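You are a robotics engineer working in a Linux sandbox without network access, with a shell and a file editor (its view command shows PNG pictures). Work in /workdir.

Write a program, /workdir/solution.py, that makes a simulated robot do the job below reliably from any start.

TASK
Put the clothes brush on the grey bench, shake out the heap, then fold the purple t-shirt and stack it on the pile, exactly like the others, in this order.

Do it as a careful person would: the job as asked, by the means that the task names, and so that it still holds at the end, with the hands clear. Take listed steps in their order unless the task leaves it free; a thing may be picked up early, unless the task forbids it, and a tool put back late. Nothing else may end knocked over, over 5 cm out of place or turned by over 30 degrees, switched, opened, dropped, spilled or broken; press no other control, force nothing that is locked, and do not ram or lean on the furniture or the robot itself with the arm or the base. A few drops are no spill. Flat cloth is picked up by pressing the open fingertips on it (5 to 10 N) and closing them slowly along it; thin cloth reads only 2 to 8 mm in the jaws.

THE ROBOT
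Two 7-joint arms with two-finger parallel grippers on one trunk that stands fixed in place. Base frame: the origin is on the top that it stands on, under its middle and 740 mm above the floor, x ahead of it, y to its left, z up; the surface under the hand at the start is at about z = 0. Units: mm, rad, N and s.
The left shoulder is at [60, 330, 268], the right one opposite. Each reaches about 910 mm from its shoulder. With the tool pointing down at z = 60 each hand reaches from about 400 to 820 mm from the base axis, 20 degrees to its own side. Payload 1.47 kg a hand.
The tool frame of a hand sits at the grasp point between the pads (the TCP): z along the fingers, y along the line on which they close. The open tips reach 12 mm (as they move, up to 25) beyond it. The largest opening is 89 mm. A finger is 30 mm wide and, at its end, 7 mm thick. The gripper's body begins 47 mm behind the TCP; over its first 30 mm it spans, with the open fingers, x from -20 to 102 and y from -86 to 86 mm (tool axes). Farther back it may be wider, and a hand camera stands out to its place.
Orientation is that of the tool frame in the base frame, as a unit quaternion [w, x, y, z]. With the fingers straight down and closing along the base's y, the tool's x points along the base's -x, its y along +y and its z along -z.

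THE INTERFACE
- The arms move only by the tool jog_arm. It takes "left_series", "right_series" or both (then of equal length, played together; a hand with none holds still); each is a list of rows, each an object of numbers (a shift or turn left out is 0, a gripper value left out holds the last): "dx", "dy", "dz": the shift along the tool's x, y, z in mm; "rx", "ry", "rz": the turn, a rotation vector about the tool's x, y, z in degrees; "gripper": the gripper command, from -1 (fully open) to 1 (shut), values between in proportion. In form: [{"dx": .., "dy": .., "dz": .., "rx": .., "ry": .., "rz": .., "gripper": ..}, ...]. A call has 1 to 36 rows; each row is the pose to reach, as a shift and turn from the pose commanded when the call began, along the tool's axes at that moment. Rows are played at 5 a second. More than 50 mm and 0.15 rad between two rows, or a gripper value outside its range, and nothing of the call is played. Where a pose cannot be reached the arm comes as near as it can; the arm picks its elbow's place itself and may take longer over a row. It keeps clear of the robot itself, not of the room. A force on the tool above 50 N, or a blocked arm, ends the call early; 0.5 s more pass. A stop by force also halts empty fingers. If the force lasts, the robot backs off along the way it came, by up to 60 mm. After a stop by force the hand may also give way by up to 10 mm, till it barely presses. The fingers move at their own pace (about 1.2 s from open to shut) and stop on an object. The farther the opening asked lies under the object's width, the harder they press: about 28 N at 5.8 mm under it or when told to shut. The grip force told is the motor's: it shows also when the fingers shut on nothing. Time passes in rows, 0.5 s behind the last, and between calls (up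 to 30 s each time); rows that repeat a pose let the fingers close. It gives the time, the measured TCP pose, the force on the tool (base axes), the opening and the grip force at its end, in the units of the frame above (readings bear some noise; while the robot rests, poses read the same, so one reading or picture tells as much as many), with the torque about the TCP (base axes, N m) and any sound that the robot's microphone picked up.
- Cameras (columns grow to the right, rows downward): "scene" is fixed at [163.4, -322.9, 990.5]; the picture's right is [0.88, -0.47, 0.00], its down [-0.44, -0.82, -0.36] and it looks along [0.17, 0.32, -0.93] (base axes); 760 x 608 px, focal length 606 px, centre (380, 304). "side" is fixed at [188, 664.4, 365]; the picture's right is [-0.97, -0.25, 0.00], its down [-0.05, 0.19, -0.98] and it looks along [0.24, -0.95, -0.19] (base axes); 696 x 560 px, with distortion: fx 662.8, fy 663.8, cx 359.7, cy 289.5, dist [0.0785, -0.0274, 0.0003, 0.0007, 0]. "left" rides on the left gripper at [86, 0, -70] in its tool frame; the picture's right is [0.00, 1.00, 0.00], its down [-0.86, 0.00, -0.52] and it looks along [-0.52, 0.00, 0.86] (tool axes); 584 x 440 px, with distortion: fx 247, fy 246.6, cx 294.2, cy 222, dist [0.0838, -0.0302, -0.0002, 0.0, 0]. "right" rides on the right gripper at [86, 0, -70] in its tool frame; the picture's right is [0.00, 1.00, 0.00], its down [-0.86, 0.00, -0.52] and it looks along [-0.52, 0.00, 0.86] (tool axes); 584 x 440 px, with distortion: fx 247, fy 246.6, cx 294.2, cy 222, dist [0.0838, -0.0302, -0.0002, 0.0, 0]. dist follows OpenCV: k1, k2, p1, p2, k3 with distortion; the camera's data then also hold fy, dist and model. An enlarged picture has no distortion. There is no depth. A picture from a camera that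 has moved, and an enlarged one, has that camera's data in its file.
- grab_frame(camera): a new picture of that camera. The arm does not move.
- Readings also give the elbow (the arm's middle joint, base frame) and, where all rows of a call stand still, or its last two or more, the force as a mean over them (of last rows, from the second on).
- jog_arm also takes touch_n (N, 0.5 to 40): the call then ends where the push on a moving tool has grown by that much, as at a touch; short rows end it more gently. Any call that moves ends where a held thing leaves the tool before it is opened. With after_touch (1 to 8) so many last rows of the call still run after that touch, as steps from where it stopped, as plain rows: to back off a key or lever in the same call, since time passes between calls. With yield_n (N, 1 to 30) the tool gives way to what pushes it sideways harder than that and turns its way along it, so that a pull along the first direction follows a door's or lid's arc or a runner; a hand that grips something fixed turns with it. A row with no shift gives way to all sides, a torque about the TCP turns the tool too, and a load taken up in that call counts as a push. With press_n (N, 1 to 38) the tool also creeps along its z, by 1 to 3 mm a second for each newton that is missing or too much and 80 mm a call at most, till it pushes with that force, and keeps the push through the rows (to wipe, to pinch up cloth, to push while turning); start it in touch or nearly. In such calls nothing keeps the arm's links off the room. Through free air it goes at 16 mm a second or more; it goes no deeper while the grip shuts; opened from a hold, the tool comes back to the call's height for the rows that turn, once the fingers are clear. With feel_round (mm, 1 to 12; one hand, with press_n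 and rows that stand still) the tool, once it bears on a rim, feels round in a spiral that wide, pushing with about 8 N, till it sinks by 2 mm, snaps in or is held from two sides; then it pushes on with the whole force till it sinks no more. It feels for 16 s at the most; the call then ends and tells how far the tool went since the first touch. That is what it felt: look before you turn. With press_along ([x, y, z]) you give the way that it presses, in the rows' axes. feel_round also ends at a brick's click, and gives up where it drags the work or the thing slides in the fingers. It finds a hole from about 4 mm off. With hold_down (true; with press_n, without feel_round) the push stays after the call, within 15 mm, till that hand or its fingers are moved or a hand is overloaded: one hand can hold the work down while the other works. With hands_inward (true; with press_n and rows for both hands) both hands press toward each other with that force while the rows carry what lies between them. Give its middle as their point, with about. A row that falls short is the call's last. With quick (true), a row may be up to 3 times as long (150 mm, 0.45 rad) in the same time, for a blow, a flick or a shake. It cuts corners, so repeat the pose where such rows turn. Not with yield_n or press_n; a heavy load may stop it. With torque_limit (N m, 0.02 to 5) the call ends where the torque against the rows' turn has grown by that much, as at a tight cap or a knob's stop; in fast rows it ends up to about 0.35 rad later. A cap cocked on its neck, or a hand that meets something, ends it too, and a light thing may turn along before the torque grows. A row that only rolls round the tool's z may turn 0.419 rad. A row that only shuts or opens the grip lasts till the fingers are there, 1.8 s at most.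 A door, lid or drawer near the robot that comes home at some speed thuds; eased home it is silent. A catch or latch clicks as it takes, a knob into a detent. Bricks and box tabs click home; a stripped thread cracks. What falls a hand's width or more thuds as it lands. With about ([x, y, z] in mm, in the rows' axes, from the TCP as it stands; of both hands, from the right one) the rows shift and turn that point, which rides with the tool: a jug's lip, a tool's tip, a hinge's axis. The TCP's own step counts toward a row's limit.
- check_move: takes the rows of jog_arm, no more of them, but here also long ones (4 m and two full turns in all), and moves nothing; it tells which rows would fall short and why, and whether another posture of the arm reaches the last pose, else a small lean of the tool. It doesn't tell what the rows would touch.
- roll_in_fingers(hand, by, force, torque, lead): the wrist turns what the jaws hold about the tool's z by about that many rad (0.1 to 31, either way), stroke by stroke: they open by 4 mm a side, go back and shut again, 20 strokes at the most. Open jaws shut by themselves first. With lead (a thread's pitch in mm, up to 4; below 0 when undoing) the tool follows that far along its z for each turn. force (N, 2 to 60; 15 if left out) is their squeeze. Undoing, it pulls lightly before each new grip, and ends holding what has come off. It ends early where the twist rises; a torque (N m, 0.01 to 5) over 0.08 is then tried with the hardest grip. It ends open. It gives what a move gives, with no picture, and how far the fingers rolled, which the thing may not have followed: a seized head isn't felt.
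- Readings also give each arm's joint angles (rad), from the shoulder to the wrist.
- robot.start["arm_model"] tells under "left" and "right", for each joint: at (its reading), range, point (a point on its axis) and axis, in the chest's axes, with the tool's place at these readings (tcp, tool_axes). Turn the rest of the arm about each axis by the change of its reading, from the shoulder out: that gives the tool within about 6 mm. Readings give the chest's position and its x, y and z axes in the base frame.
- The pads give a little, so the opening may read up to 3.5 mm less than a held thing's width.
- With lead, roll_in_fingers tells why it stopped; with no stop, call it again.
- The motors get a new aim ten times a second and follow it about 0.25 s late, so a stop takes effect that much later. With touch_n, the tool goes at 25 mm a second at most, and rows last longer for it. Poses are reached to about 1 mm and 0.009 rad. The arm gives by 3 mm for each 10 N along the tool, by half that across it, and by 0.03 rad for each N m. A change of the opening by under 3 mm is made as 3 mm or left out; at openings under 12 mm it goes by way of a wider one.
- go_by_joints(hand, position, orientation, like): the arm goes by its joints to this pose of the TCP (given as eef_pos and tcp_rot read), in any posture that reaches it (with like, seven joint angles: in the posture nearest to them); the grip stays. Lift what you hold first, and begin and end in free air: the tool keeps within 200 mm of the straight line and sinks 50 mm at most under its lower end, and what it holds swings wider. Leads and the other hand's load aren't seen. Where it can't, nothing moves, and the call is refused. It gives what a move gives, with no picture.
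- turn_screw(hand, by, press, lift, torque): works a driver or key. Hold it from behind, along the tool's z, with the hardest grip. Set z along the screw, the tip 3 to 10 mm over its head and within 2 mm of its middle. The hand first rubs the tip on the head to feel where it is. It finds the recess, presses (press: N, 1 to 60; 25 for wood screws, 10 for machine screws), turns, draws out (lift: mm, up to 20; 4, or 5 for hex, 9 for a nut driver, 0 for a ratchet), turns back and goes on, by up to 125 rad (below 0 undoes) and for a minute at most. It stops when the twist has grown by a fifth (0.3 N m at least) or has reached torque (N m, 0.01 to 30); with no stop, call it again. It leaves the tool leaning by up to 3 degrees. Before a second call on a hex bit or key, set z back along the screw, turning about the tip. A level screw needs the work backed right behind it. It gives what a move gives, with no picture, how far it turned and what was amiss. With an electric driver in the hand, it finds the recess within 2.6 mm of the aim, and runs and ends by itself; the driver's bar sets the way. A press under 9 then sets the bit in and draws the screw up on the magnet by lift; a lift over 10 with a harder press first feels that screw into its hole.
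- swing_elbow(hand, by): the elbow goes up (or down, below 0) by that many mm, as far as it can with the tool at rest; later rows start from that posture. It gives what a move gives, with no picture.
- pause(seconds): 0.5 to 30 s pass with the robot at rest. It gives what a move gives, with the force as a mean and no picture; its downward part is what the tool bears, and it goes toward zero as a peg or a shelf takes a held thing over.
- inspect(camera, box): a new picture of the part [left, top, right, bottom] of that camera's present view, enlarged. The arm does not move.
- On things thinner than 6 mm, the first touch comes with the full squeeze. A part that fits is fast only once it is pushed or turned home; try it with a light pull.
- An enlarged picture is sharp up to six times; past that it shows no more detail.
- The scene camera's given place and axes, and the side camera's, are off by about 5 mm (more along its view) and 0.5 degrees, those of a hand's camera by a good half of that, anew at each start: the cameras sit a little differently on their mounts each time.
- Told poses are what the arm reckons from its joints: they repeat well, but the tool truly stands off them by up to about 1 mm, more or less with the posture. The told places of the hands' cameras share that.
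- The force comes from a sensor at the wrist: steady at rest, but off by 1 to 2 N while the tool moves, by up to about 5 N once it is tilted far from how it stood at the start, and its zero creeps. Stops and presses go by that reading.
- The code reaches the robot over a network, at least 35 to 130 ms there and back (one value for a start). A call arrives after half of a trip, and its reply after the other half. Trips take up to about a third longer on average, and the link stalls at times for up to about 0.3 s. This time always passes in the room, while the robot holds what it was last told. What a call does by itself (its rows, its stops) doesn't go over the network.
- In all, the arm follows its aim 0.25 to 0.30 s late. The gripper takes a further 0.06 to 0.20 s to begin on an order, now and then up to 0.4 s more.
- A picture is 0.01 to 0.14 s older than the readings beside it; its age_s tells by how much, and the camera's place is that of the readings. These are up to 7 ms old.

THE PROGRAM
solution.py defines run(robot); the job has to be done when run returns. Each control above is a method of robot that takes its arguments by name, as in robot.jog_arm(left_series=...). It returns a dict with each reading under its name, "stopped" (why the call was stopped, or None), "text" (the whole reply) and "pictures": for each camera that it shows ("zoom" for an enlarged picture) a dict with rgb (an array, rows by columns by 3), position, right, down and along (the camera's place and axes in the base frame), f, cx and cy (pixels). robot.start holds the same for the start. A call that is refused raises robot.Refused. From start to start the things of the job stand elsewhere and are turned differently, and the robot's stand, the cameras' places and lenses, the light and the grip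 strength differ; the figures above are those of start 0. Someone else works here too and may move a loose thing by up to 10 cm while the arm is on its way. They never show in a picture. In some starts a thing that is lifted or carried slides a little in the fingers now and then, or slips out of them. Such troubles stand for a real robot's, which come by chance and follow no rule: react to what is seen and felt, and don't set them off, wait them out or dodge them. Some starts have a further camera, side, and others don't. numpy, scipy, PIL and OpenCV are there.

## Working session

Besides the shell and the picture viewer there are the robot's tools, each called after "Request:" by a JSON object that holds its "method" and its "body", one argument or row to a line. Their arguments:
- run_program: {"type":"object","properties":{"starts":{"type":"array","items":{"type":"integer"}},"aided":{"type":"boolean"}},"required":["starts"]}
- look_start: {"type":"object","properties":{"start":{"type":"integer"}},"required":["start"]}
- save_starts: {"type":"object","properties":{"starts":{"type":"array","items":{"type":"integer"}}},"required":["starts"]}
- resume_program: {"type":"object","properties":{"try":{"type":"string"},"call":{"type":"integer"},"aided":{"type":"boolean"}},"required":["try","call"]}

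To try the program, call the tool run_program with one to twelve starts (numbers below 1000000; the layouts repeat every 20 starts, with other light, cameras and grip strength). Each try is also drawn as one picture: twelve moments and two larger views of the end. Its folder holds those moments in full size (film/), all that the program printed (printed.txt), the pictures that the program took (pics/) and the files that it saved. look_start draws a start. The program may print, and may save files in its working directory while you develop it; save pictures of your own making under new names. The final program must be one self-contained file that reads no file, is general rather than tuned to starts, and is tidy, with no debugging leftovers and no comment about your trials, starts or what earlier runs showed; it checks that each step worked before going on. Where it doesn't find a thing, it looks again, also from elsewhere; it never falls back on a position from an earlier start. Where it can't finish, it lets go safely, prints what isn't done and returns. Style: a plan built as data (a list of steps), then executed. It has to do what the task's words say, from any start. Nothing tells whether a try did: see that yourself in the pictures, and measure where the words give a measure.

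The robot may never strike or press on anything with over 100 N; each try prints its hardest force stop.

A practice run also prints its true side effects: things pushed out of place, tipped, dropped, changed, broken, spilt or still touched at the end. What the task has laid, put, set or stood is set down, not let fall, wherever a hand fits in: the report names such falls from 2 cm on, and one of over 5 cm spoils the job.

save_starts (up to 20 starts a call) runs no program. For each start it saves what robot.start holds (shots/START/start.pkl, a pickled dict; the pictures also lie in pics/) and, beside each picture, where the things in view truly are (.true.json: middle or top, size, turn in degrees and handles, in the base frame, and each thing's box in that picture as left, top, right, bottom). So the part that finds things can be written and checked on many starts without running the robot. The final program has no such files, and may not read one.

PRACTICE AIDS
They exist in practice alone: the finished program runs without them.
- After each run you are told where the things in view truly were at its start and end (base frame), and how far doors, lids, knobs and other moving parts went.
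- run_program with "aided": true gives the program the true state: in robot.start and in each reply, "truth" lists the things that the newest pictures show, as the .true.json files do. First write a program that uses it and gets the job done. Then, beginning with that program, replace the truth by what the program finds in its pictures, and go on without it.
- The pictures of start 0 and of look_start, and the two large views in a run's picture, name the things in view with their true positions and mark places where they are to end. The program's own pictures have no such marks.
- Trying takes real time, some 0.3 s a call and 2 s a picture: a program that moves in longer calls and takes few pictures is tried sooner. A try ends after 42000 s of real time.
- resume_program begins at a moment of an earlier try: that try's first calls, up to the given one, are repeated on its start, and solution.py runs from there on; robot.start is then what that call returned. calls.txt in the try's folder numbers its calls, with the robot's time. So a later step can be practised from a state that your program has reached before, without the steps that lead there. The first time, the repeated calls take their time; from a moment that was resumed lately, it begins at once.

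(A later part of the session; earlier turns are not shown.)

```bash
cd /workdir && sed -n 1,420p dev/p4.py
```

```text
# ---------------------------------------------------------------- the job

BRUSH_SIZE, BRUSH_HEIGHT = (122.0, 42.0), 30.0
TRAY_SIZE, TRAY_HEIGHT = (310.0, 230.0), 50.0
PILE_SEEN, PILE_HEIGHT = (340.0, 276.0), 44.0       # the pile's top, short of the collar's points
PACKET = (362.0, 284.0)                             # the folded shirt
PINCH_OPENING, TWO_LAYERS = 60.0, 3.35              # the jaws before a pinch, and on front and back of the shirt
PLEAT = 20.0                    # a fold comes to lie so far beyond the fingertips that laid it
HANG_X = 235.0                  # the shirt hangs clear of the arms' feet here
COLLAR_Y = 260.0                # the right hand still reaches the collar here
HEM_BITE = 38.0                 # so much of the hem goes between the fingers
TUNE = dict(short=95.0, hem_in=32.0, inset=18.0, thick=9.0, touch=-200.0, fold=-191.0, sweep=55.0, rise=8.0, sleeve=120.0)


class Job:
    def __init__(self, robot):
        self.robot = robot
        self.arms = Arms(robot)
        self.room = self.pile = self.lane = self.hem_y = None
        self.tray_place = self.tray_home = None
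        self.hold = self.fit = self.corner = self.seen = self.strip = self.packet = None
        self.stacked = False
        self.face_up = False        # known from an earlier sight of the print, which a flap may hide

    # ------------------------------------------------------------ looking

    def picture(self, hand):
        """A picture by a hand's camera, with points along the links that may stand in its way."""
        reply = self.robot.grab_frame(camera=hand)
        links = []
        for arm in HANDS:
            position, turn = self.arms.tcp(arm)
            joints = [SHOULDER[arm] * [1, 1, 0], SHOULDER[arm], self.arms.now[arm + "_elbow"], position - turn.apply([0, 0, 247])]
            for start, end in itertools.pairwise(joints + [position] * (arm != hand)):
                links += list(np.linspace(start, end, 8))
        return {**reply["pictures"][hand], "links": links}

    def look(self, places, z=340.0, heading=None):
        """Pictures from above a place for each hand named."""
        paths = {}
        for hand, place in places.items():
            facing = outward(hand, place) if heading is None else heading
            offset = place - 84 * direction(facing) - SHOULDER[hand][:2]
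            place = SHOULDER[hand][:2] + np.clip(length(offset) + 34, 340, 700) * direction(bearing(offset))
            paths[hand] = [{"z": max(self.arms.pose(hand)[2], min(z, 200))},
                           {"place": place, "z": z, "heading": facing, "lean": 22, **UPRIGHT, "opening": WIDE_OPEN}]
        self.arms.move(paths)
        return [self.picture(hand) for hand in places]

    def rest(self, *hands):
        """Move hands up and aside, out of the other one's way."""
        places = {"left": np.array([270.0, 590.0]), "right": np.array([300.0, max(-560.0, self.room.right + 160)])}
        self.arms.move({hand: [{"z": max(self.arms.pose(hand)[2], 160)},
                               {"place": places[hand], "z": 310, "heading": outward(hand, places[hand]), **UPRIGHT, "opening": WIDE_OPEN}]
                        for hand in hands})

    def work_with(self, hand):
        self.rest(*(other for other in HANDS if other != hand))
        return hand

    def find(self, what, hand, near, size, heights, tolerance=28):
        """Find a thing by its colour and size, from above a place and else from around it."""
        for shift in ((0, 0), (20, 20), (-70, 70), (70, -70), (0, 150)):
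            pictures = self.look({hand: near + shift})
            for top, lies_there in heights:
                view = View(pictures, top - 2, self.room)
                box = find_box(view, what, size, tolerance)
                if box and lies_there(box.middle):
                    return box, top
            near = patch_middle(view, what, near) if size[1] > 100 else near
        raise Trouble(f"the {what} is not in sight")

    def on_pile(self, place):
        return self.pile.distance(place) < 0

    def floor(self, place):
        return PILE_HEIGHT * self.on_pile(place)

    def see_shirt(self, z=5.0, heaped=False):
        """Look over the whole lane with both hands; again from elsewhere if a part was hidden."""
        middle, pictures = np.array([self.room.back - 220, self.hem_y + 335]), []
        for shift, apart in (([0, 0], 190), ([-130, 0], 260), ([-60, -260], 190)):
            pictures += self.look({hand: middle + shift + [0, SIDE[hand] * apart] for hand in HANDS}, heading=0)
            if heaped and len(pictures) < 4:
                continue
            view = View(pictures, z, self.room, carve=heaped)
            if area(opened(view.mask("shirt"), 20)) > 15000 and Shirt(view).hidden < 60:
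                break
        return Shirt(view)

    def find_pile(self, near):
        top, _ = self.find("pile", self.work_with("right"), near, PILE_SEEN, [(PILE_HEIGHT, lambda _: True)])
        self.pile = Box(top.middle, PACKET, top.angle)

    def survey(self):
        for hand in sorted(HANDS, key=lambda hand: -SIDE[hand] * self.arms.pose(hand)[1]):
            pose = np.array([415, 20 + 350 * SIDE[hand], 375, 0, 24, 0, 0.0])
            self.arms.unwind(hand, pose[:3], orientation(hand, pose))
        pictures = [self.picture(hand) for hand in HANDS]
        self.room = self.arms.room = find_room(View(pictures, 0.0, None))
        view = View(pictures, 0.0, self.room)
        ends = {"pile": self.room.right + 350, "tray": self.room.left - 200}
        rough = {what: patch_middle(view, what, np.array([self.room.back - 350, y])) for what, y in ends.items()}
        self.find_pile(rough["pile"])
        self.tray_place = rough["tray"]
        self.lane = (self.pile.corners()[:, 1].max() + 10, self.room.left - 5)
        self.hem_y = max(self.lane[0] + 45, min(-130, self.room.left - 650))

    # ------------------------------------------------------------ the brush and the tray

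    def grasp(self, hand, place, heading, z, opening, width):
        """Take a rigid thing from above."""
        self.arms.move({hand: [{"place": place, "z": max(z + 130, 220), "heading": heading, **UPRIGHT, "opening": opening},
                               {"z": z + 45, "speed": STEADY}]}, speed=STEADY)
        if not self.arms.move({hand: [{"z": z}]}, speed=5, touch_n=6):
            self.arms.move({hand: [{"opening": 0}, {}, {}]}, speed=SLOW)
            if width[0] < self.arms.gap(hand) < width[1]:
                self.arms.holding.add(hand)
                return
        self.arms.move({hand: [{"opening": opening}, {}, {"z": z + 120}]}, speed=STEADY)
        raise Trouble("the fingers did not close on the thing")

    def set_down(self, hand, z, opening):
        """Lower what the hand holds till it stands, at about z, and let go."""
        self.arms.move({hand: [{"z": min(z + 18, self.arms.pose(hand)[2])}]}, speed=SLOW)
        self.arms.move({hand: [{"z": max(z - 20, 3)}]}, speed=3, touch_n=2)
        self.arms.move({hand: [{"opening": opening}, {}, {}, {"z": z + 110}]}, speed=SLOW)

    def find_brush(self, near):
        return self.find("brush", "right", near, BRUSH_SIZE,
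                         [(PILE_HEIGHT + BRUSH_HEIGHT, self.on_pile), (BRUSH_HEIGHT, lambda _: True)], tolerance=22)

    def free_place(self):
        """A clear place for the brush, right of the pile, and its heading there."""
        view = View(self.look({"right": np.array([self.room.back - 230, max(self.pile.middle[1] - 230, self.room.right + 140)])}), 0.0, self.room)
        bare = opened(view.mask("bench"), 6)
        clearance = depth_map(closed(bare, 10) & (MAP[..., 0] < self.room.back) & (self.pile.distance(MAP) > 20))
        options = []
        for x, y, axis in itertools.product(np.arange(250, self.room.back - 90, 15),
                                            np.arange(self.room.right + 60, self.pile.middle[1] - 120, 15), (0, 45, 90, 135)):
            place = np.array([x, y])
            room = value_at(clearance, place + np.outer([-45, 0, 45], direction(axis))).min()
            options.append((min(room, 75) - self.pile.distance(place) / 10, room, place, heading_along("right", place, axis)))
        for _, room, place, heading in sorted(options, key=lambda option: -option[0]):
            if room > 40 and self.room.strain("right", place, heading) == 0:
                return place, heading
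        raise Trouble("the bench has no free place for the brush")

    def put_brush_on_bench(self):
        place, heading = self.free_place()
        brush, top = self.find_brush(self.pile.at(0, 70))
        z = top - BRUSH_HEIGHT + 6
        self.grasp("right", brush.middle, heading_along("right", brush.middle, brush.angle), z, 80, (26, 50))
        self.arms.move({"right": [{"z": PILE_HEIGHT + 24}, {"place": place, "heading": heading}]}, speed=SLOW)
        self.set_down("right", 6, 66)
        brush, top = self.find_brush(place)
        if top > BRUSH_HEIGHT or brush.middle[1] > self.pile.middle[1] or self.pile.distance(brush.corners()).min() < 5:
            raise Trouble("the brush does not lie clear of the pile")

    def parking_side(self):
        return 1 if self.room.left > 660 else -1

    def find_tray(self):
        hand = self.work_with("left" if self.tray_place[1] > -100 else "right")
        tray, _ = self.find("tray", hand, self.tray_place, TRAY_SIZE,
                            [(PILE_HEIGHT + TRAY_HEIGHT, self.on_pile), (TRAY_HEIGHT, lambda _: True)])
        return Box(tray.middle, TRAY_SIZE, wrap(tray.angle, 45 * self.parking_side(), 180))

    def tray_grip(self, tray, goal):
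        """The strain, the hand, the wall and the turn for carrying the tray by the middle of a long wall."""
        options = []
        for hand, side, half_turn in itertools.product(HANDS, (1, -1), (0, 180)):
            wall = side * (TRAY_SIZE[1] / 2 - 4)
            strain = sum(self.room.strain(hand, box.at(0, wall), box.angle + half_turn, z=60) for box in (tray, goal))
            options.append((strain - SIDE[hand] * side + half_turn / 90, hand, wall, half_turn))
        return min(options)

    def carry_tray(self, tray, goal):
        """The way leads round the foot of the arm that carries, and high over the shirt."""
        _, hand, wall, half_turn = self.tray_grip(tray, goal)
        foot, path = SHOULDER[self.work_with(hand)][:2], []
        ends = [(outward(hand, box.middle), length(box.middle - foot), box.angle, 230 if box.middle[0] > 280 else 120) for box in (tray, goal)]
        for around, radius, angle, z in np.linspace(*ends, 7):
            middle = np.clip(foot + radius * direction(around), [-200, self.room.right + 210], [self.room.back - 210, 1000])
            path.append({"place": Box(middle, TRAY_SIZE, angle).at(0, wall), "z": z, "heading": angle + half_turn})
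        path[0]["place"], path[-1]["place"] = tray.at(0, wall), goal.at(0, wall)
        self.grasp(hand, path[0]["place"], path[0]["heading"], self.floor(tray.middle) + 16, 45, (0.8, 8))
        self.arms.move({hand: [{"z": self.floor(tray.middle) + 50, "speed": SLOW}, *path]}, speed=40)
        self.set_down(hand, self.floor(goal.middle) + 16, 45)
        self.tray_place = goal.middle

    def bring_tray(self, tray, goal, relay):
        """Move the tray till it stands at the goal; by way of a relay place if no hand reaches both."""
        for _ in range(4):
            if length(tray.middle - goal.middle) < 20 and abs(tray.angle - goal.angle) < 10:
                return
            stops = [stop for stop in (goal, relay) if self.tray_grip(tray, stop)[0] < math.inf]
            if not stops:
                break
            self.carry_tray(tray, stops[0])
            tray = self.find_tray()
        raise Trouble("the tray does not get to its place")

    def park_tray(self):
        """The shirt needs the tray's place too, so the tray waits beside the foot of an arm."""
        tray, side = self.find_tray(), self.parking_side()
        self.tray_home = self.tray_home or tray
        wall = np.array([[TRAY_SIZE[1] / 2, 590 * side + along] for along in np.linspace(-155, 155, 12)])
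        x = next((x for x in np.arange(30.0, -10.0, -5.0) if self.pile.distance(wall + [x, 0]).min() > 45), -10.0)
        self.bring_tray(tray, Box(np.array([x, 590.0 * side]), TRAY_SIZE, 90.0 * side), Box(self.pile.at(0, 10), TRAY_SIZE, self.pile.angle))

    def return_tray(self):
        relay = Box(np.array([self.room.back - 330, max(self.lane[0] + 170, 0)]), TRAY_SIZE, 0.0)
        self.bring_tray(self.find_tray(), self.tray_home, relay)

    # ------------------------------------------------------------ handling cloth

    def easiest(self, hand, place, axis, freedom=90):
        """The strain and heading of the best pinch at a place, with the jaws closing about across an axis."""
        options = []
        for off in sorted(range(-freedom, freedom + 1, 15), key=abs):
            heading = heading_along(hand, place, axis + off)
            options.append((self.room.strain(hand, place, heading) + abs(off) / 3, heading))
        return min(options)

    def descend(self, heights):
        """Lower the hands onto the cloth; near the pile's edge so slowly that a finger may meet it."""
        wary = any(abs(self.pile.distance(self.arms.pose(hand)[:2])) < 75 and z < PILE_HEIGHT for hand, z in heights.items())
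        self.arms.move({hand: [{"z": max(z, (PILE_HEIGHT + 14) * wary)}] for hand, z in heights.items()}, speed=STEADY)
        if wary and self.arms.move({hand: [{"z": z}] for hand, z in heights.items()}, speed=5, touch_n=12):
            raise Trouble("a finger met the pile")

    def pinch(self, spots, top=5.0, opening=PINCH_OPENING):
        """Press the open fingertips on the cloth and close them along it. spots: hand -> (place, heading)."""
        if any(self.room.strain(hand, *spot) == math.inf for hand, spot in spots.items()):
            raise Trouble("the place to pinch is out of reach")
        self.arms.move({hand: [{"place": place, "z": top + 130, "heading": heading, **UPRIGHT, "opening": opening}]
                        for hand, (place, heading) in spots.items()})
        self.descend(dict.fromkeys(spots, top + 4))
        self.arms.move({hand: [{}, {"opening": 0}, {}] for hand in spots}, speed=STEADY, press_n=6)
        self.check_caught(spots)

    def pinch_through(self, spots):
        """Pinch front and back together; a hand that got only one of them tries again, nearer to the other hand."""
        self.pinch(spots)
        middle, again = np.mean([place for place, _ in spots.values()], axis=0), {}
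        for hand, (place, heading) in spots.items():
            nearer = place + 18 * direction(bearing(middle - place))
            if self.arms.gap(hand) < TWO_LAYERS and self.room.strain(hand, nearer, heading) < math.inf:
                again[hand] = nearer, heading
        if again:
            self.arms.move(dict.fromkeys(again, [{"z": 9, "opening": PINCH_OPENING}]), speed=STEADY)
            self.pinch(again)

    def check_caught(self, hands):
        if not all(1.2 < self.arms.gap(hand) < 24 for hand in hands):
            raise Trouble("the fingers did not shut on the cloth")
        self.arms.holding |= set(hands)

    def scoop_path(self, hand, place, inward, opening, step, steepest):
        """The inner finger rests on the cloth at a place, while the outer one slides up to it, lower by a step."""
        gaps = np.array([*np.arange(opening, 15.0, -6.0), 8.0])
        beyond = np.interp(gaps, *FINGER_REACH) - TIP
        heading = wrap(inward - 90, 0, 180)
        for limit, tilt in itertools.product((steepest, steepest / 2), sorted(range(-30, 31, 2), key=abs)):
            slant = np.minimum(np.arcsin(step / (np.maximum(gaps, 18) + FINGER)), math.radians(limit))
            back = gaps / 2 * np.cos(slant) + beyond * np.sin(slant)
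            z = (gaps / 2 + FINGER) * np.sin(slant) + beyond * np.cos(slant) + abs(tilt) / 4 + 3 * (gaps < 15)
            poses = np.column_stack([place - np.outer(back, direction(inward)), z, np.tile([heading, 0, tilt], (len(gaps), 1)),
                                     np.sign(wrap(inward - heading)) * np.degrees(slant), gaps * (gaps > 15)])
            if np.min(self.room.margins(hand, poses)) >= 0:
                return [{name: pose[index] for name, index in Arms.POSE.items()} for pose in poses]
        raise Trouble("the place to scoop is out of reach")

    def scoop(self, spots, *how):
        """Take all the layers of the folded shirt; a plain pinch would get only the top ones."""
        paths = {hand: self.scoop_path(hand, place, *how) for hand, place in spots.items()}
        self.arms.move({hand: [{**path[0], "z": 135}] for hand, path in paths.items()})
        self.descend({hand: path[0]["z"] + 6 for hand, path in paths.items()})
        self.arms.move({hand: [{}] * 6 for hand in paths}, speed=STEADY, press_n=6)
        raised = {hand: min(self.arms.pose(hand)[2] - path[0]["z"], 3) for hand, path in paths.items()}
        for ease in (0, 3, 6):
            rest = {hand: [{**point, "z": point["z"] + raised[hand] + ease} for point in path[1:] if point["opening"] <= self.arms.gap(hand)]
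                    for hand, path in paths.items()}
            if not self.arms.move({hand: [*path, {}, {}] for hand, path in rest.items()}, speed=STEADY, touch_n=22):
                break
        self.check_caught(spots)

    def lay(self, start, end, slope_from, low, width=None):
        """Let what hangs from the bar come down at 45 degrees between two places, and let go of it."""
        run = length(end - start)
        slope = min(run, slope_from - low)
        width = width or self.arms.bar()[5]
        self.arms.carry([{"place": start, "z": slope_from},
                         {"place": start + (end - start) * slope / run, "z": slope_from - slope},
                         {"place": end, "z": low, "width": width, "speed": SLOW}, {},
                         {"opening": 36}, {}, {"z": low + 90}])

    def note_hold(self, middle, width, trail, slack=0.0):
        trail = np.array([trail, 0.0])
        self.face_up = False
        self.hold = Hold(middle - slack * trail + np.outer([1, -1], [0, width / 2]), trail, slack)

    # ------------------------------------------------------------ shaking out

    def pinch_edge(self, angles):
        """Take the shirt by the most pointed bit of its edge, in one of some directions. Returns whether it is a corner."""
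        shirt = self.see_shirt(z=10, heaped=True)
        options = []
        for angle in angles:
            tip, inward, bulk = shirt.tip(direction(angle))
            strain, heading = self.easiest("left", tip + 28 * direction(inward), inward)
            options.append((bulk / 100 + strain / 2 + 40 * (abs(self.pile.distance(tip)) < 70), angle, tip, inward, heading, bulk))
        _, _, tip, inward, heading, bulk = min(options)
        self.rest("right")
        try:
            self.pinch({"left": (tip + 28 * direction(inward), heading)}, top=self.floor(tip) + 10)
        except Trouble:
            self.arms.move({"left": [{"z": 150, "opening": PINCH_OPENING}]})
            self.pinch({"left": (tip + 70 * direction(inward), heading)}, top=self.floor(tip) + 15)
            return False
        return bulk < 3600 and area(shirt.mask) > 110000

    def shake_and_trail(self, high, low):
        """Shake the shirt in the left hand, and lower it along the bench, so that its lowest end lies apart."""
        start = np.array([min(270.0, self.room.back - 410), max(self.lane[0] + 110, -150.0)])
        end = np.array([370.0, min(start[1] + high - low, self.room.left - 150)])
        half_way = np.array([start[0], (start[1] + end[1]) / 2])
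        up, down = {"z": high}, {"z": high - 110}
        self.arms.move({"left": [{"place": start + [20, 60], "z": 500, "heading": outward("left", start)}, {"place": start, **up},
                                 down, down, up, up, down, down, up, up, up, {"z": high - 40, "speed": 55},
                                 {"place": half_way, "z": (high + low) / 2 - 30, "speed": 55},
                                 {"place": end, "z": low, "heading": outward("left", end), "speed": 55}]})
        return start, end

    def pinch_tail(self, start, end):
        """Take the end of the trailed shirt with the right hand, if it hung at full length."""
        view = View(self.look({"right": np.minimum(start + 0.3 * (end - start), [400, 130])}, z=280, heading=0), 6.0, self.room)
        if area(opened(view.mask("shirt"), 20)) < 15000:
            return False
        tip, inward, _ = Shirt(view).tip(direction(bearing(start - end)))
        place = tip + 26 * direction(inward)
        strain, heading = self.easiest("right", place, inward)
        if length(place - end) < 0.6 * length(start - end) or strain == math.inf:
            return False
        self.pinch({"right": (place, heading)}, top=8)
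        return True

    def take_off_pile(self):
        """A shirt that came to lie badly on the pile goes back onto the bench."""
        view = View(self.look({self.work_with("right"): self.pile.middle}, z=370), PILE_HEIGHT + 12, self.room)
        if area(view.mask("shirt") & (self.pile.distance(MAP) < 0)) > 15000:
            place = Shirt(view).inside(self.pile.at(90, 90), 35)
            self.pinch({"right": (place, self.easiest("right", place, self.pile.angle)[1])}, top=self.floor(place) + 15)
            lane = np.array([370, min(self.hem_y + 360, 300)])
            self.arms.move({"right": [{"z": 340}, {"place": lane, "z": 300, "heading": 45},
                                      {"z": 50}, {"opening": 60}, {}, {"z": 220}]}, speed=70)
        self.stacked = False

    def shake_out(self):
        """The lowest point of a hanging shirt is a corner, so end with a corner in each hand."""
        if self.stacked:
            self.take_off_pile()
        corner, self.corner = self.corner, None
        if corner:
            self.pinch({self.work_with("left"): corner})
        by_corner = bool(corner) or self.pinch_edge(range(-180, 180, 15))
        for _ in range(4):
            start, end = self.shake_and_trail(*((840, 300) if by_corner else (740, 160)))
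            if by_corner and self.pinch_tail(start, end):
                self.stretch(540)
                return self.lay_away(470)
            self.arms.move({"left": [{"place": end + [110, 20], "z": 40}, {"opening": 60}, {}, {"z": 200}]}, speed=70)
            self.pinch_edge(bearing(start - end) + np.array([-15, 0, 15]))
            by_corner = True
        raise Trouble("the shirt does not hang loose")

    def stretch(self, width, shakes=2):
        """Lift the shirt, draw the hands apart till it pulls, and shake it."""
        self.arms.carry([{"z": 100}, {"place": [HANG_X + 40, self.hem_y + 320], "z": 580, "angle": 90, "width": width}, {}], speed=80)
        if not self.arms.carry([{"width": 820}], speed=5, touch_n=3):
            raise Trouble("the shirt does not come taut")
        width = self.arms.bar()[5] - 6
        up, down = {"z": 580}, {"z": 490}
        self.arms.carry([{"width": width - 10}, *[down, down, up, up] * shakes, {"width": width}], speed=FAST)

    def lay_away(self, depth):
        """Lay the stretched shirt down so that the hands end at the wall."""
        y, width = sum(self.lane) / 2, self.arms.bar()[5]
        start, end = np.array([HANG_X, y]), np.array([self.room.back - 68, y])
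        slope_from = np.clip(depth - 15, end[0] - start[0], 520)
        self.lay(start, end, slope_from, 14, min(width, self.lane[1] - self.lane[0] - 50))
        self.note_hold(end, width, -1, slope_from - (end[0] - start[0]))

    def lay_toward(self):
        """Lay the stretched shirt down so that the hands end near the robot; what hung on the far side ends on top."""
        y, width = self.hem_y + 320, self.arms.bar()[5]
        start, end = np.array([self.room.back - 75, y]), np.array([np.clip(self.room.back - 455, 180, 265), y])
        self.arms.carry([{"place": [min(start[0], 420), y], "z": 530}, {"place": start + [27, 0], "z": 515}, {}])
        self.lay(start, end, length(end - start) - 10, 14)
        self.note_hold(end - [PLEAT, 0], width, 1)

    # ------------------------------------------------------------ spreading

    def see_fit(self):
        self.fit = Fit.best(self.see_shirt(), self.hold)
        self.face_up |= self.fit.face_up()

    def best_pair(self):
        """Of the landmarks in sight, the two that bring the shirt nearest to lying spread with its hem to the right."""
        ranks = {("shoulder", True): 0, ("sleeve", False): 2, ("shoulder", False): 2.5, ("sleeve", True): 3}
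        spots, options = self.fit.spots() if self.fit.score > 150 else {}, []
        pinches = {key: self.easiest("right" if key[0] == "hem" else "left", *spots[key][:2]) for key in spots}
        upper = [key for key in spots if key[0] != "hem" and pinches[key][0] < math.inf]
        for left, right in itertools.product(upper, spots.keys() & {("hem", 1), ("hem", -1)}):
            span = spots[left][0] - spots[right][0]
            crossed = span[1] < -40 or (span[0] > 0 and span @ direction(outward("left", spots[left][0]) + 90) < 50)
            if length(span) > 230 and not crossed and pinches[right][0] < math.inf:
```

```bash
cd /workdir && sed -n 420,727p dev/p4.py
```

```text
            if length(span) > 230 and not crossed and pinches[right][0] < math.inf:
                ends = np.array([np.multiply(LANDMARKS[name][0], [1, side]) for name, side in (left, right)])
                cost = ranks[left[0], left[1] == right[1]] + 2.5 * (length(ends - self.fit.held).max() < 110)
                cost += sum(spots[key][2] + pinches[key][0] / 80 for key in (left, right))
                options.append((cost, ends, {hand: (spots[key][0], pinches[key][1]) for key, hand in zip((left, right), HANDS)}))
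        if options:
            return min(options, key=lambda option: option[0])[1:]
        if upper:
            key = min(upper, key=lambda key: 1.5 * (key[0] != "sleeve") + spots[key][2] + pinches[key][0] / 80)
            self.corner = spots[key][0], pinches[key][1]
        raise Trouble("no corners of the shirt can be made out that would bring its hem to the right")

    def spread(self):
        """Take better and better pairs of corners, till the shirt lies flat along the bench."""
        for _ in range(5):
            self.see_fit()
            if self.fit.fold_ends() is not None:
                return
            ends, spots = self.best_pair()
            self.pinch_through(spots)
            self.stretch(length(ends[1] - ends[0]) - 90)
            if ends[0, 1] * ends[1, 1] > 0:
                self.lay_toward()
            else:
                self.lay_away(np.abs((PATTERN - ends[0]) @ direction(bearing(ends[1] - ends[0]) + 90)).max())
        raise Trouble("the shirt does not come to lie flat")

    # ------------------------------------------------------------ folding

    def pinch_line(self, ends):
        """Pinch a line along the bench: its shoulder end with the left hand, its hem end with the right."""
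        axis = bearing(ends[1] - ends[0])
        self.pinch_through({hand: (end, self.easiest(hand, end, axis, 45)[1]) for hand, end in zip(HANDS, ends)})

    def fold_first_side(self):
        """Lifted by its far fold line and laid toward the robot, the shirt turns over, with that side folded onto it."""
        for _ in range(4):
            ends, turns_over = self.fit.fold_ends(), self.hold.trail[0] > 0
            if ends is None:
                raise Trouble("the shirt does not lie spread")
            face_up = self.face_up != turns_over
            self.pinch_line(ends)
            self.stretch(self.arms.bar()[5] - 10, shakes=0)
            self.lay_toward()
            self.face_up = face_up
            self.see_fit()
            if turns_over and not self.face_up and self.second_fold() is not None:
                return
        raise Trouble("the first side does not fold")

    def second_fold(self):
        """Where to pinch the sleeve and the hem, and where to bring them; None unless the first fold is straight and in its place."""
        ends, shirt = self.fit.fold_ends(), self.fit.shirt
        if ends is None:
            return None
        fold = shirt.edge[(shirt.normals[:, 0] < -0.8) & (shirt.edge[:, 1] < ends[0, 1]) & (shirt.edge[:, 1] > ends[1, 1])]
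        if len(fold) < 40:
            return None
        line = np.polyfit(fold[:, 1], fold[:, 0], 1)
        halves = ends[:, 0] - FOLD_ENDS[:, 1] - np.polyval(line, ends[:, 1])
        if np.abs(np.polyval(line, fold[:, 1]) - fold[:, 0]).max() > 20 or (np.abs(halves - PACKET[1] / 2) > [19, 40]).any():
            return None
        spots = {hand: self.side_grip(hand, anchor, points) for hand, anchor, points in zip(HANDS, FOLD_ENDS, (SLEEVE_GRIPS, HEM_GRIPS))}
        if not all(spots.values()):
            return None
        grips, across = np.array([place for place, _ in spots.values()]), direction(-math.degrees(math.atan(line[0])))
        beyond = (grips[:, 0] - np.polyval(line, grips[:, 1])) * across[0] - np.clip(2 * halves[0], PACKET[1] - 5, PACKET[1] + 6)
        return spots, beyond, across

    def side_grip(self, hand, anchor, points):
        """The place and heading of an early one of some points on the pattern's far side that lies well on the cloth."""
        side, options = [1, self.fit.free_side()], [(math.inf, 0, None)]
        for rank, place in enumerate(self.fit.locate(anchor * side, spread=170, share=0).place(points * side), 1):
            strain, heading = self.easiest(hand, place, 90)
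            if value_at(self.fit.shirt.depth, place) > 18:
                options.append((strain + 10 * rank, rank, (place, heading)))
        return min(options)[2]

    def fold_second_side(self):
        """The sleeve flops back over the fingers that carry it, so they brush it inward as they leave."""
        spots, beyond, across = self.second_fold()
        self.pinch_through(spots)
        paths = {}
        for (hand, (grip, _)), radius, brush in zip(spots.items(), beyond, (TUNE["sleeve"], 20)):
            way, start = 2 * radius - PLEAT - 8, self.arms.pose(hand)[:2]
            start += ((grip - start) @ across) * across
            paths[hand] = [{"place": start - share * way * across, "z": 16 + rise * (0.6 * radius - 5)}
                           for share, rise in ((0.03, 0.2), (0.25, 0.8), (0.55, 1.0), (0.85, 0.6), (1.0, 0.05))]
            paths[hand] += [{}, {"opening": 40}, {"z": 26}, {"place": np.maximum(start - (way + brush) * across, [225, -1000])}, {"z": 130}]
        self.arms.move(paths, speed=35)

    def check_strip(self):
        self.seen = self.see_shirt(z=8)
        self.strip = self.seen.folded(90)
        self.check_shape(self.seen, self.strip, (675, PACKET[1]), (40, 24), 18)

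    def check_shape(self, shirt, box, size, tolerance, stray):
        if (np.abs(np.subtract(box.size, size)) > tolerance).any():
            raise Trouble(f"the folded shirt measures {box.size[0]:.0f} by {box.size[1]:.0f} mm")
        if np.abs(box.local(shirt.edge)[:, 1]).max() > box.size[1] / 2 + stray:
            raise Trouble("a part of the shirt sticks out")

    def within_sides(self, box, along, inset):
        """For each hand how far across the folded shirt it grips; the left one takes the far side."""
        edge = box.local(self.seen.edge)
        beside = edge[np.abs(edge[:, 0] - along) < 55, 1]
        return {hand: np.median(beside[SIDE[hand] * beside < 0]) + SIDE[hand] * inset for hand in HANDS}

    def take_hem(self):
        self.find_pile(self.pile.middle)
        strip, edge = self.strip, self.strip.local(self.seen.edge)
        for hand, across in self.within_sides(strip, 85 - strip.size[0] / 2, 30).items():
            hem = edge[np.abs(edge[:, 1] - across) < 10, 0].min(initial=30 - strip.size[0] / 2)
            self.scoop({hand: strip.at(hem + HEM_BITE, across)}, strip.angle, HEM_BITE + 20, 7, 9)
            self.arms.move({hand: [{"z": 22, "tilt": 0, "slant": -12}]}, speed=SLOW)

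    def see_collar(self, angle):
        """The middle of the strip at its collar's points, seen by the hands that hold up its hem; or None."""
        shirt = Shirt(View([self.picture("left")], 6.0, self.room, fingers_open=False))
        hands = self.arms.bar()[:2]
        edge, normals = turned(shirt.edge - hands, -angle), turned(shirt.normals, -angle)
        front = edge[(normals[:, 0] > 0.5) & (edge[:, 0] > 60) & (np.abs(edge[:, 1]) < 160)]
        if len(front) < 15:
            return None
        tip = np.sort(front[:, 0])[-2]
        sides = [edge[(side * normals[:, 1] > 0.85) & (side * edge[:, 1] > 80) & (np.abs(edge[:, 0] - tip + 85) < 35), 1] for side in (1, -1)]
        if min(map(len, sides)) < 3 or abs(np.median(sides[0]) - np.median(sides[1]) - self.strip.size[1]) > 40:
            return None
        return hands + turned([tip, np.mean([np.median(side) for side in sides])], angle)

    def fold_hem_over(self):
        """The strip is drawn along till both hands will reach its collar; then its hem goes over in a low arc."""
        strip, z = self.strip, 145.0
        start, collar = self.arms.bar()[:2], strip.at(strip.size[0] / 2)
        pull = max(collar[1] - COLLAR_Y, 50)
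        turn = np.array([max(start[0], 325 + 0.1 * pull), start[1] + 50 - pull])
        angle = bearing(collar - turn)
        collar, along = collar - pull * direction(angle), direction(angle)
        self.arms.carry([{"z": 45, "speed": SLOW}, {"place": (3 * start + turn) / 4, "z": 90, "slant": -22},
                         {"place": turn, "z": z, "angle": angle - 90}])
        for before in (245, 205):
            self.arms.carry([{"place": collar - before * along, "slant": 0}, {}])
            if (seen := self.see_collar(angle)) is not None:
                break
        else:
            raise Trouble("the collar is not in sight")
        end = seen - (TUNE["short"] + HEM_BITE - 3) * along
        self.arms.carry([{"place": end - 80 * along, "z": z - 35}, {"place": end - 30 * along, "z": 62, "speed": SLOW},
                         {"place": end, "z": 28, "speed": SLOW}, {}, {"opening": 30}, {},
                         {"place": end + 30 * along, "z": 46, "speed": SLOW}, {"z": 130}])
        self.packet = Box(seen - PACKET[0] / 2 * along, PACKET, angle)

    def check_packet(self):
        self.see_packet("left", self.packet.at(70))
        self.check_shape(self.seen, self.packet, (PACKET[0] + 10, PACKET[1]), (25, 24), 15)

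    def see_packet(self, hand, above):
        heights = 12 + PILE_HEIGHT * np.clip(1.2 - self.pile.distance(MAP) / 80, 0, 1)
        self.seen = Shirt(View(self.look({self.work_with(hand): above}, z=370), heights, self.room))
        self.packet = self.seen.folded(self.packet.angle)

    def take_packet(self):
        """Each hand takes a pleat of a side that includes the edge of the hem."""
        self.find_pile(self.pile.middle)
        packet = self.packet
        along = packet.size[0] / 2 - TUNE["short"] - TUNE["hem_in"]
        spots = {hand: packet.at(along, across) for hand, across in self.within_sides(packet, along - 20, TUNE["inset"]).items()}
        self.scoop(spots, packet.angle + 180, 86, TUNE["thick"], 22)

    def touch_down(self, width, z):
        """Where along the pile the laying starts: at its near end, as far as the right shoulder allows."""
        for along in np.arange(TUNE["touch"], -130, 2.0):
            tips = np.array([self.pile.at(along, side * width / 2) for side in (1, -1)])
            margin = self.room.lean("left", [*tips[0], z, self.pile.angle + 90, 0, 0, 40])[1][0]
            if length(tips - SHOULDER["right"][:2]).min() > 118 and tips[:, 0].min() > 110 and margin >= 0:
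                break
        return along

    def stack(self):
        """Hung by its open end and laid down away from the robot, the packet turns face up."""
        packet, pile = self.packet, self.pile
        bar, back = self.arms.bar(), -direction(packet.angle)
        hang = packet.size[0] - TUNE["short"] - TUNE["hem_in"]
        lifted = bar[:2] + 0.8 * hang * back + [0.9 * (150 - self.room.leeway("right")), 0]
        top, low, turn = PILE_HEIGHT + hang + 10, PILE_HEIGHT + 28, pile.angle + 180 - packet.angle
        start, end = self.touch_down(bar[5], top - 10), hang + TUNE["fold"]
        turning_place = np.array([min(300, self.room.back - 380), lifted[1]])
        self.stacked = True
        self.arms.carry([{"z": 30, "slant": -12, "speed": SLOW}, {"place": bar[:2] + 50 * back, "z": 100, "slant": 0, "speed": SLOW},
                         {"place": lifted, "z": hang + 40},
                         {"place": (lifted + turning_place) / 2, "z": top + 30, "angle": bar[4] + turn / 2, "slant": 28},
                         {"place": turning_place, "z": PILE_HEIGHT + 335, "angle": bar[4] + turn, "slant": 40},
                         {"place": np.maximum(pile.at(start), [260, -1000])}, {"place": pile.at(start), "speed": SLOW}, {}, {}])
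        self.arms.carry([{"z": top + 10, "speed": SLOW}, {"place": pile.at(start + 6), "z": top - 10, "speed": SLOW},
                         {"place": pile.at(start + 95), "z": top - 90, "slant": 25, "speed": 35},
                         {"place": pile.at(end - 35), "z": low + 27, "slant": 5, "speed": 35},
                         {"place": pile.at(end), "z": low, "speed": SLOW}, {},
                         {"place": pile.at(end + 20), "z": low + TUNE["rise"], "slant": -10, "opening": 56}, {},
                         {"place": pile.at(end + 20 + TUNE["sweep"]), "z": low + 6, "speed": SLOW}, {"z": low + 100, "slant": 0}])

    def brush_over(self, start, end, height):
        """Pass the fingertips just over the shirt on the pile, to turn over what has flopped back."""
        heading = heading_along("right", start, self.pile.angle + 90)
        self.arms.move({"right": [{"place": start, "z": PILE_HEIGHT + 110, "heading": heading, **UPRIGHT, "opening": 26}]})
        self.arms.move({"right": [{"z": PILE_HEIGHT + height}, {"place": end, "speed": SLOW}, {"z": PILE_HEIGHT + 110}]}, speed=STEADY)

    def stroke(self, place, shift, force, turn=0.0):
        """Wipe the open fingertips over the shirt on the pile."""
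        heading = heading_along("right", place, self.pile.angle)
        self.arms.move({"right": [{"place": place, "z": PILE_HEIGHT + 110, "heading": heading, **UPRIGHT, "opening": 80}]})
        self.arms.move({"right": [{"z": PILE_HEIGHT + 18}]}, speed=STEADY)
        self.arms.move({"right": [*[{}] * 6, {"place": place + shift, "heading": heading + turn}, {}]}, speed=6, press_n=force)
        self.arms.move({"right": [{"z": PILE_HEIGHT + 110}]}, speed=STEADY)

    def draw(self, place, shift):
        """Pinch the top layers of the shirt on the pile, and draw them along."""
        heading = heading_along("right", place, self.pile.angle + 90)
        self.pinch({"right": (place, heading)}, top=PILE_HEIGHT + 14, opening=44)
        z = PILE_HEIGHT + 24
        self.arms.move({"right": [{"z": z}, {"place": place + shift}, {}, {"opening": 44}, {}, {"z": z + 90, "speed": STEADY}]}, speed=12)

    def edges_on_pile(self):
        """The near, far, right and left edges of the shirt, in the pile's axes."""
        self.packet = self.pile
        self.see_packet("right", self.pile.middle)
        low, high = np.percentile(self.pile.local(self.seen.edge), [1, 99], axis=0)
        return np.array([low[0], high[0], low[1], high[1]])

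    def square_up(self):
        near, far, right, left = self.edges_on_pile()
        self.check_shape(self.seen, self.packet, PACKET, (30, 24), 15)
        if area(self.seen.print) < 450:
            raise Trouble("the shirt does not lie face up")

    # ------------------------------------------------------------ ending

    def let_go(self):
        """Put down whatever is held, open the hands above it, and part them one at a time."""
        hands = [hand for hand in HANDS if self.arms.opening[hand] < 25]
        self.arms.holding.clear()
        if hands:
            stages = [([{"z": min(130, *(self.arms.pose(hand)[2] for hand in hands))}], {"speed": STEADY}),
                      ([{"z": 20}], {"speed": 5, "touch_n": 4}), ([{"opening": 60}, {}, {"z": 220}], {"speed": STEADY})]
            for path, options in stages:
                with contextlib.suppress(Trouble, self.robot.Refused):
                    self.arms.move(dict.fromkeys(hands, path), **options)
        for hand in ("left", "right", "left"):
            with contextlib.suppress(Trouble, self.robot.Refused):
                self.rest(hand)

    def clear_hands(self):
        self.rest(*HANDS)


@dataclass
class Step:
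    name: str
    action: callable
    tries: int = 6
    back_to: tuple = ()         # where to go on after its failures, in turn; by default the step is repeated


SHAKE, SPREAD, STRIP, PACK, TRAY = ("shake out the heap", "spread the shirt", "check the folded sides",
                                    "check the folded shirt", "put the tray back")
PLAN = [
    Step("look over the bench", Job.survey, tries=3),
    Step("put the brush on the bench", Job.put_brush_on_bench),
    Step("make room", Job.park_tray, tries=4),
    Step(SHAKE, Job.shake_out),
    Step(SPREAD, Job.spread, tries=10, back_to=(SHAKE,)),
    Step("fold the first side", Job.fold_first_side, back_to=(SPREAD, SPREAD, SHAKE)),
    Step("fold the second side", Job.fold_second_side, back_to=(SPREAD, SHAKE)),
    Step(STRIP, Job.check_strip, back_to=(SHAKE,)),
    Step("take the hem", Job.take_hem, back_to=(STRIP, STRIP, SHAKE)),
    Step("fold the hem over", Job.fold_hem_over, back_to=(SHAKE,)),
    Step(PACK, Job.check_packet, back_to=(SHAKE,)),
    Step("take the folded shirt", Job.take_packet, back_to=(PACK, PACK, SHAKE)),
    Step("stack it on the pile", Job.stack, back_to=(SHAKE,)),
    Step("square it up", Job.square_up, back_to=(SHAKE,)),
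    Step(TRAY, Job.return_tray, tries=3),
    Step("clear the hands", Job.clear_hands, tries=2),
]
PATIENCE = 1700.0               # seconds, after which the shirt is not shaken out anew


def run(robot):
    job = Job(robot)
    names = [step.name for step in PLAN]
    failures = dict.fromkeys(names, 0)
    index = 0
    while index < len(PLAN):
        step = PLAN[index]
        try:
            step.action(job)
            print(f"done: {step.name}")
            index += 1
        except (Trouble, robot.Refused, ValueError) as trouble:
            print(f"could not {step.name}: {trouble}")
            if job.room:
                job.let_go()
            again = step.back_to[failures[step.name] % len(step.back_to)] if step.back_to else step.name
            failures[step.name] += 1
            if failures[step.name] < step.tries and (again != SHAKE or job.arms.now["clock"] < PATIENCE):
                index = names.index(again)
            else:
                closing = names.index(TRAY) if job.tray_home and index < names.index(TRAY) else len(PLAN)
                print("not done: " + ", ".join(names[index:closing]))
                index = closing
```

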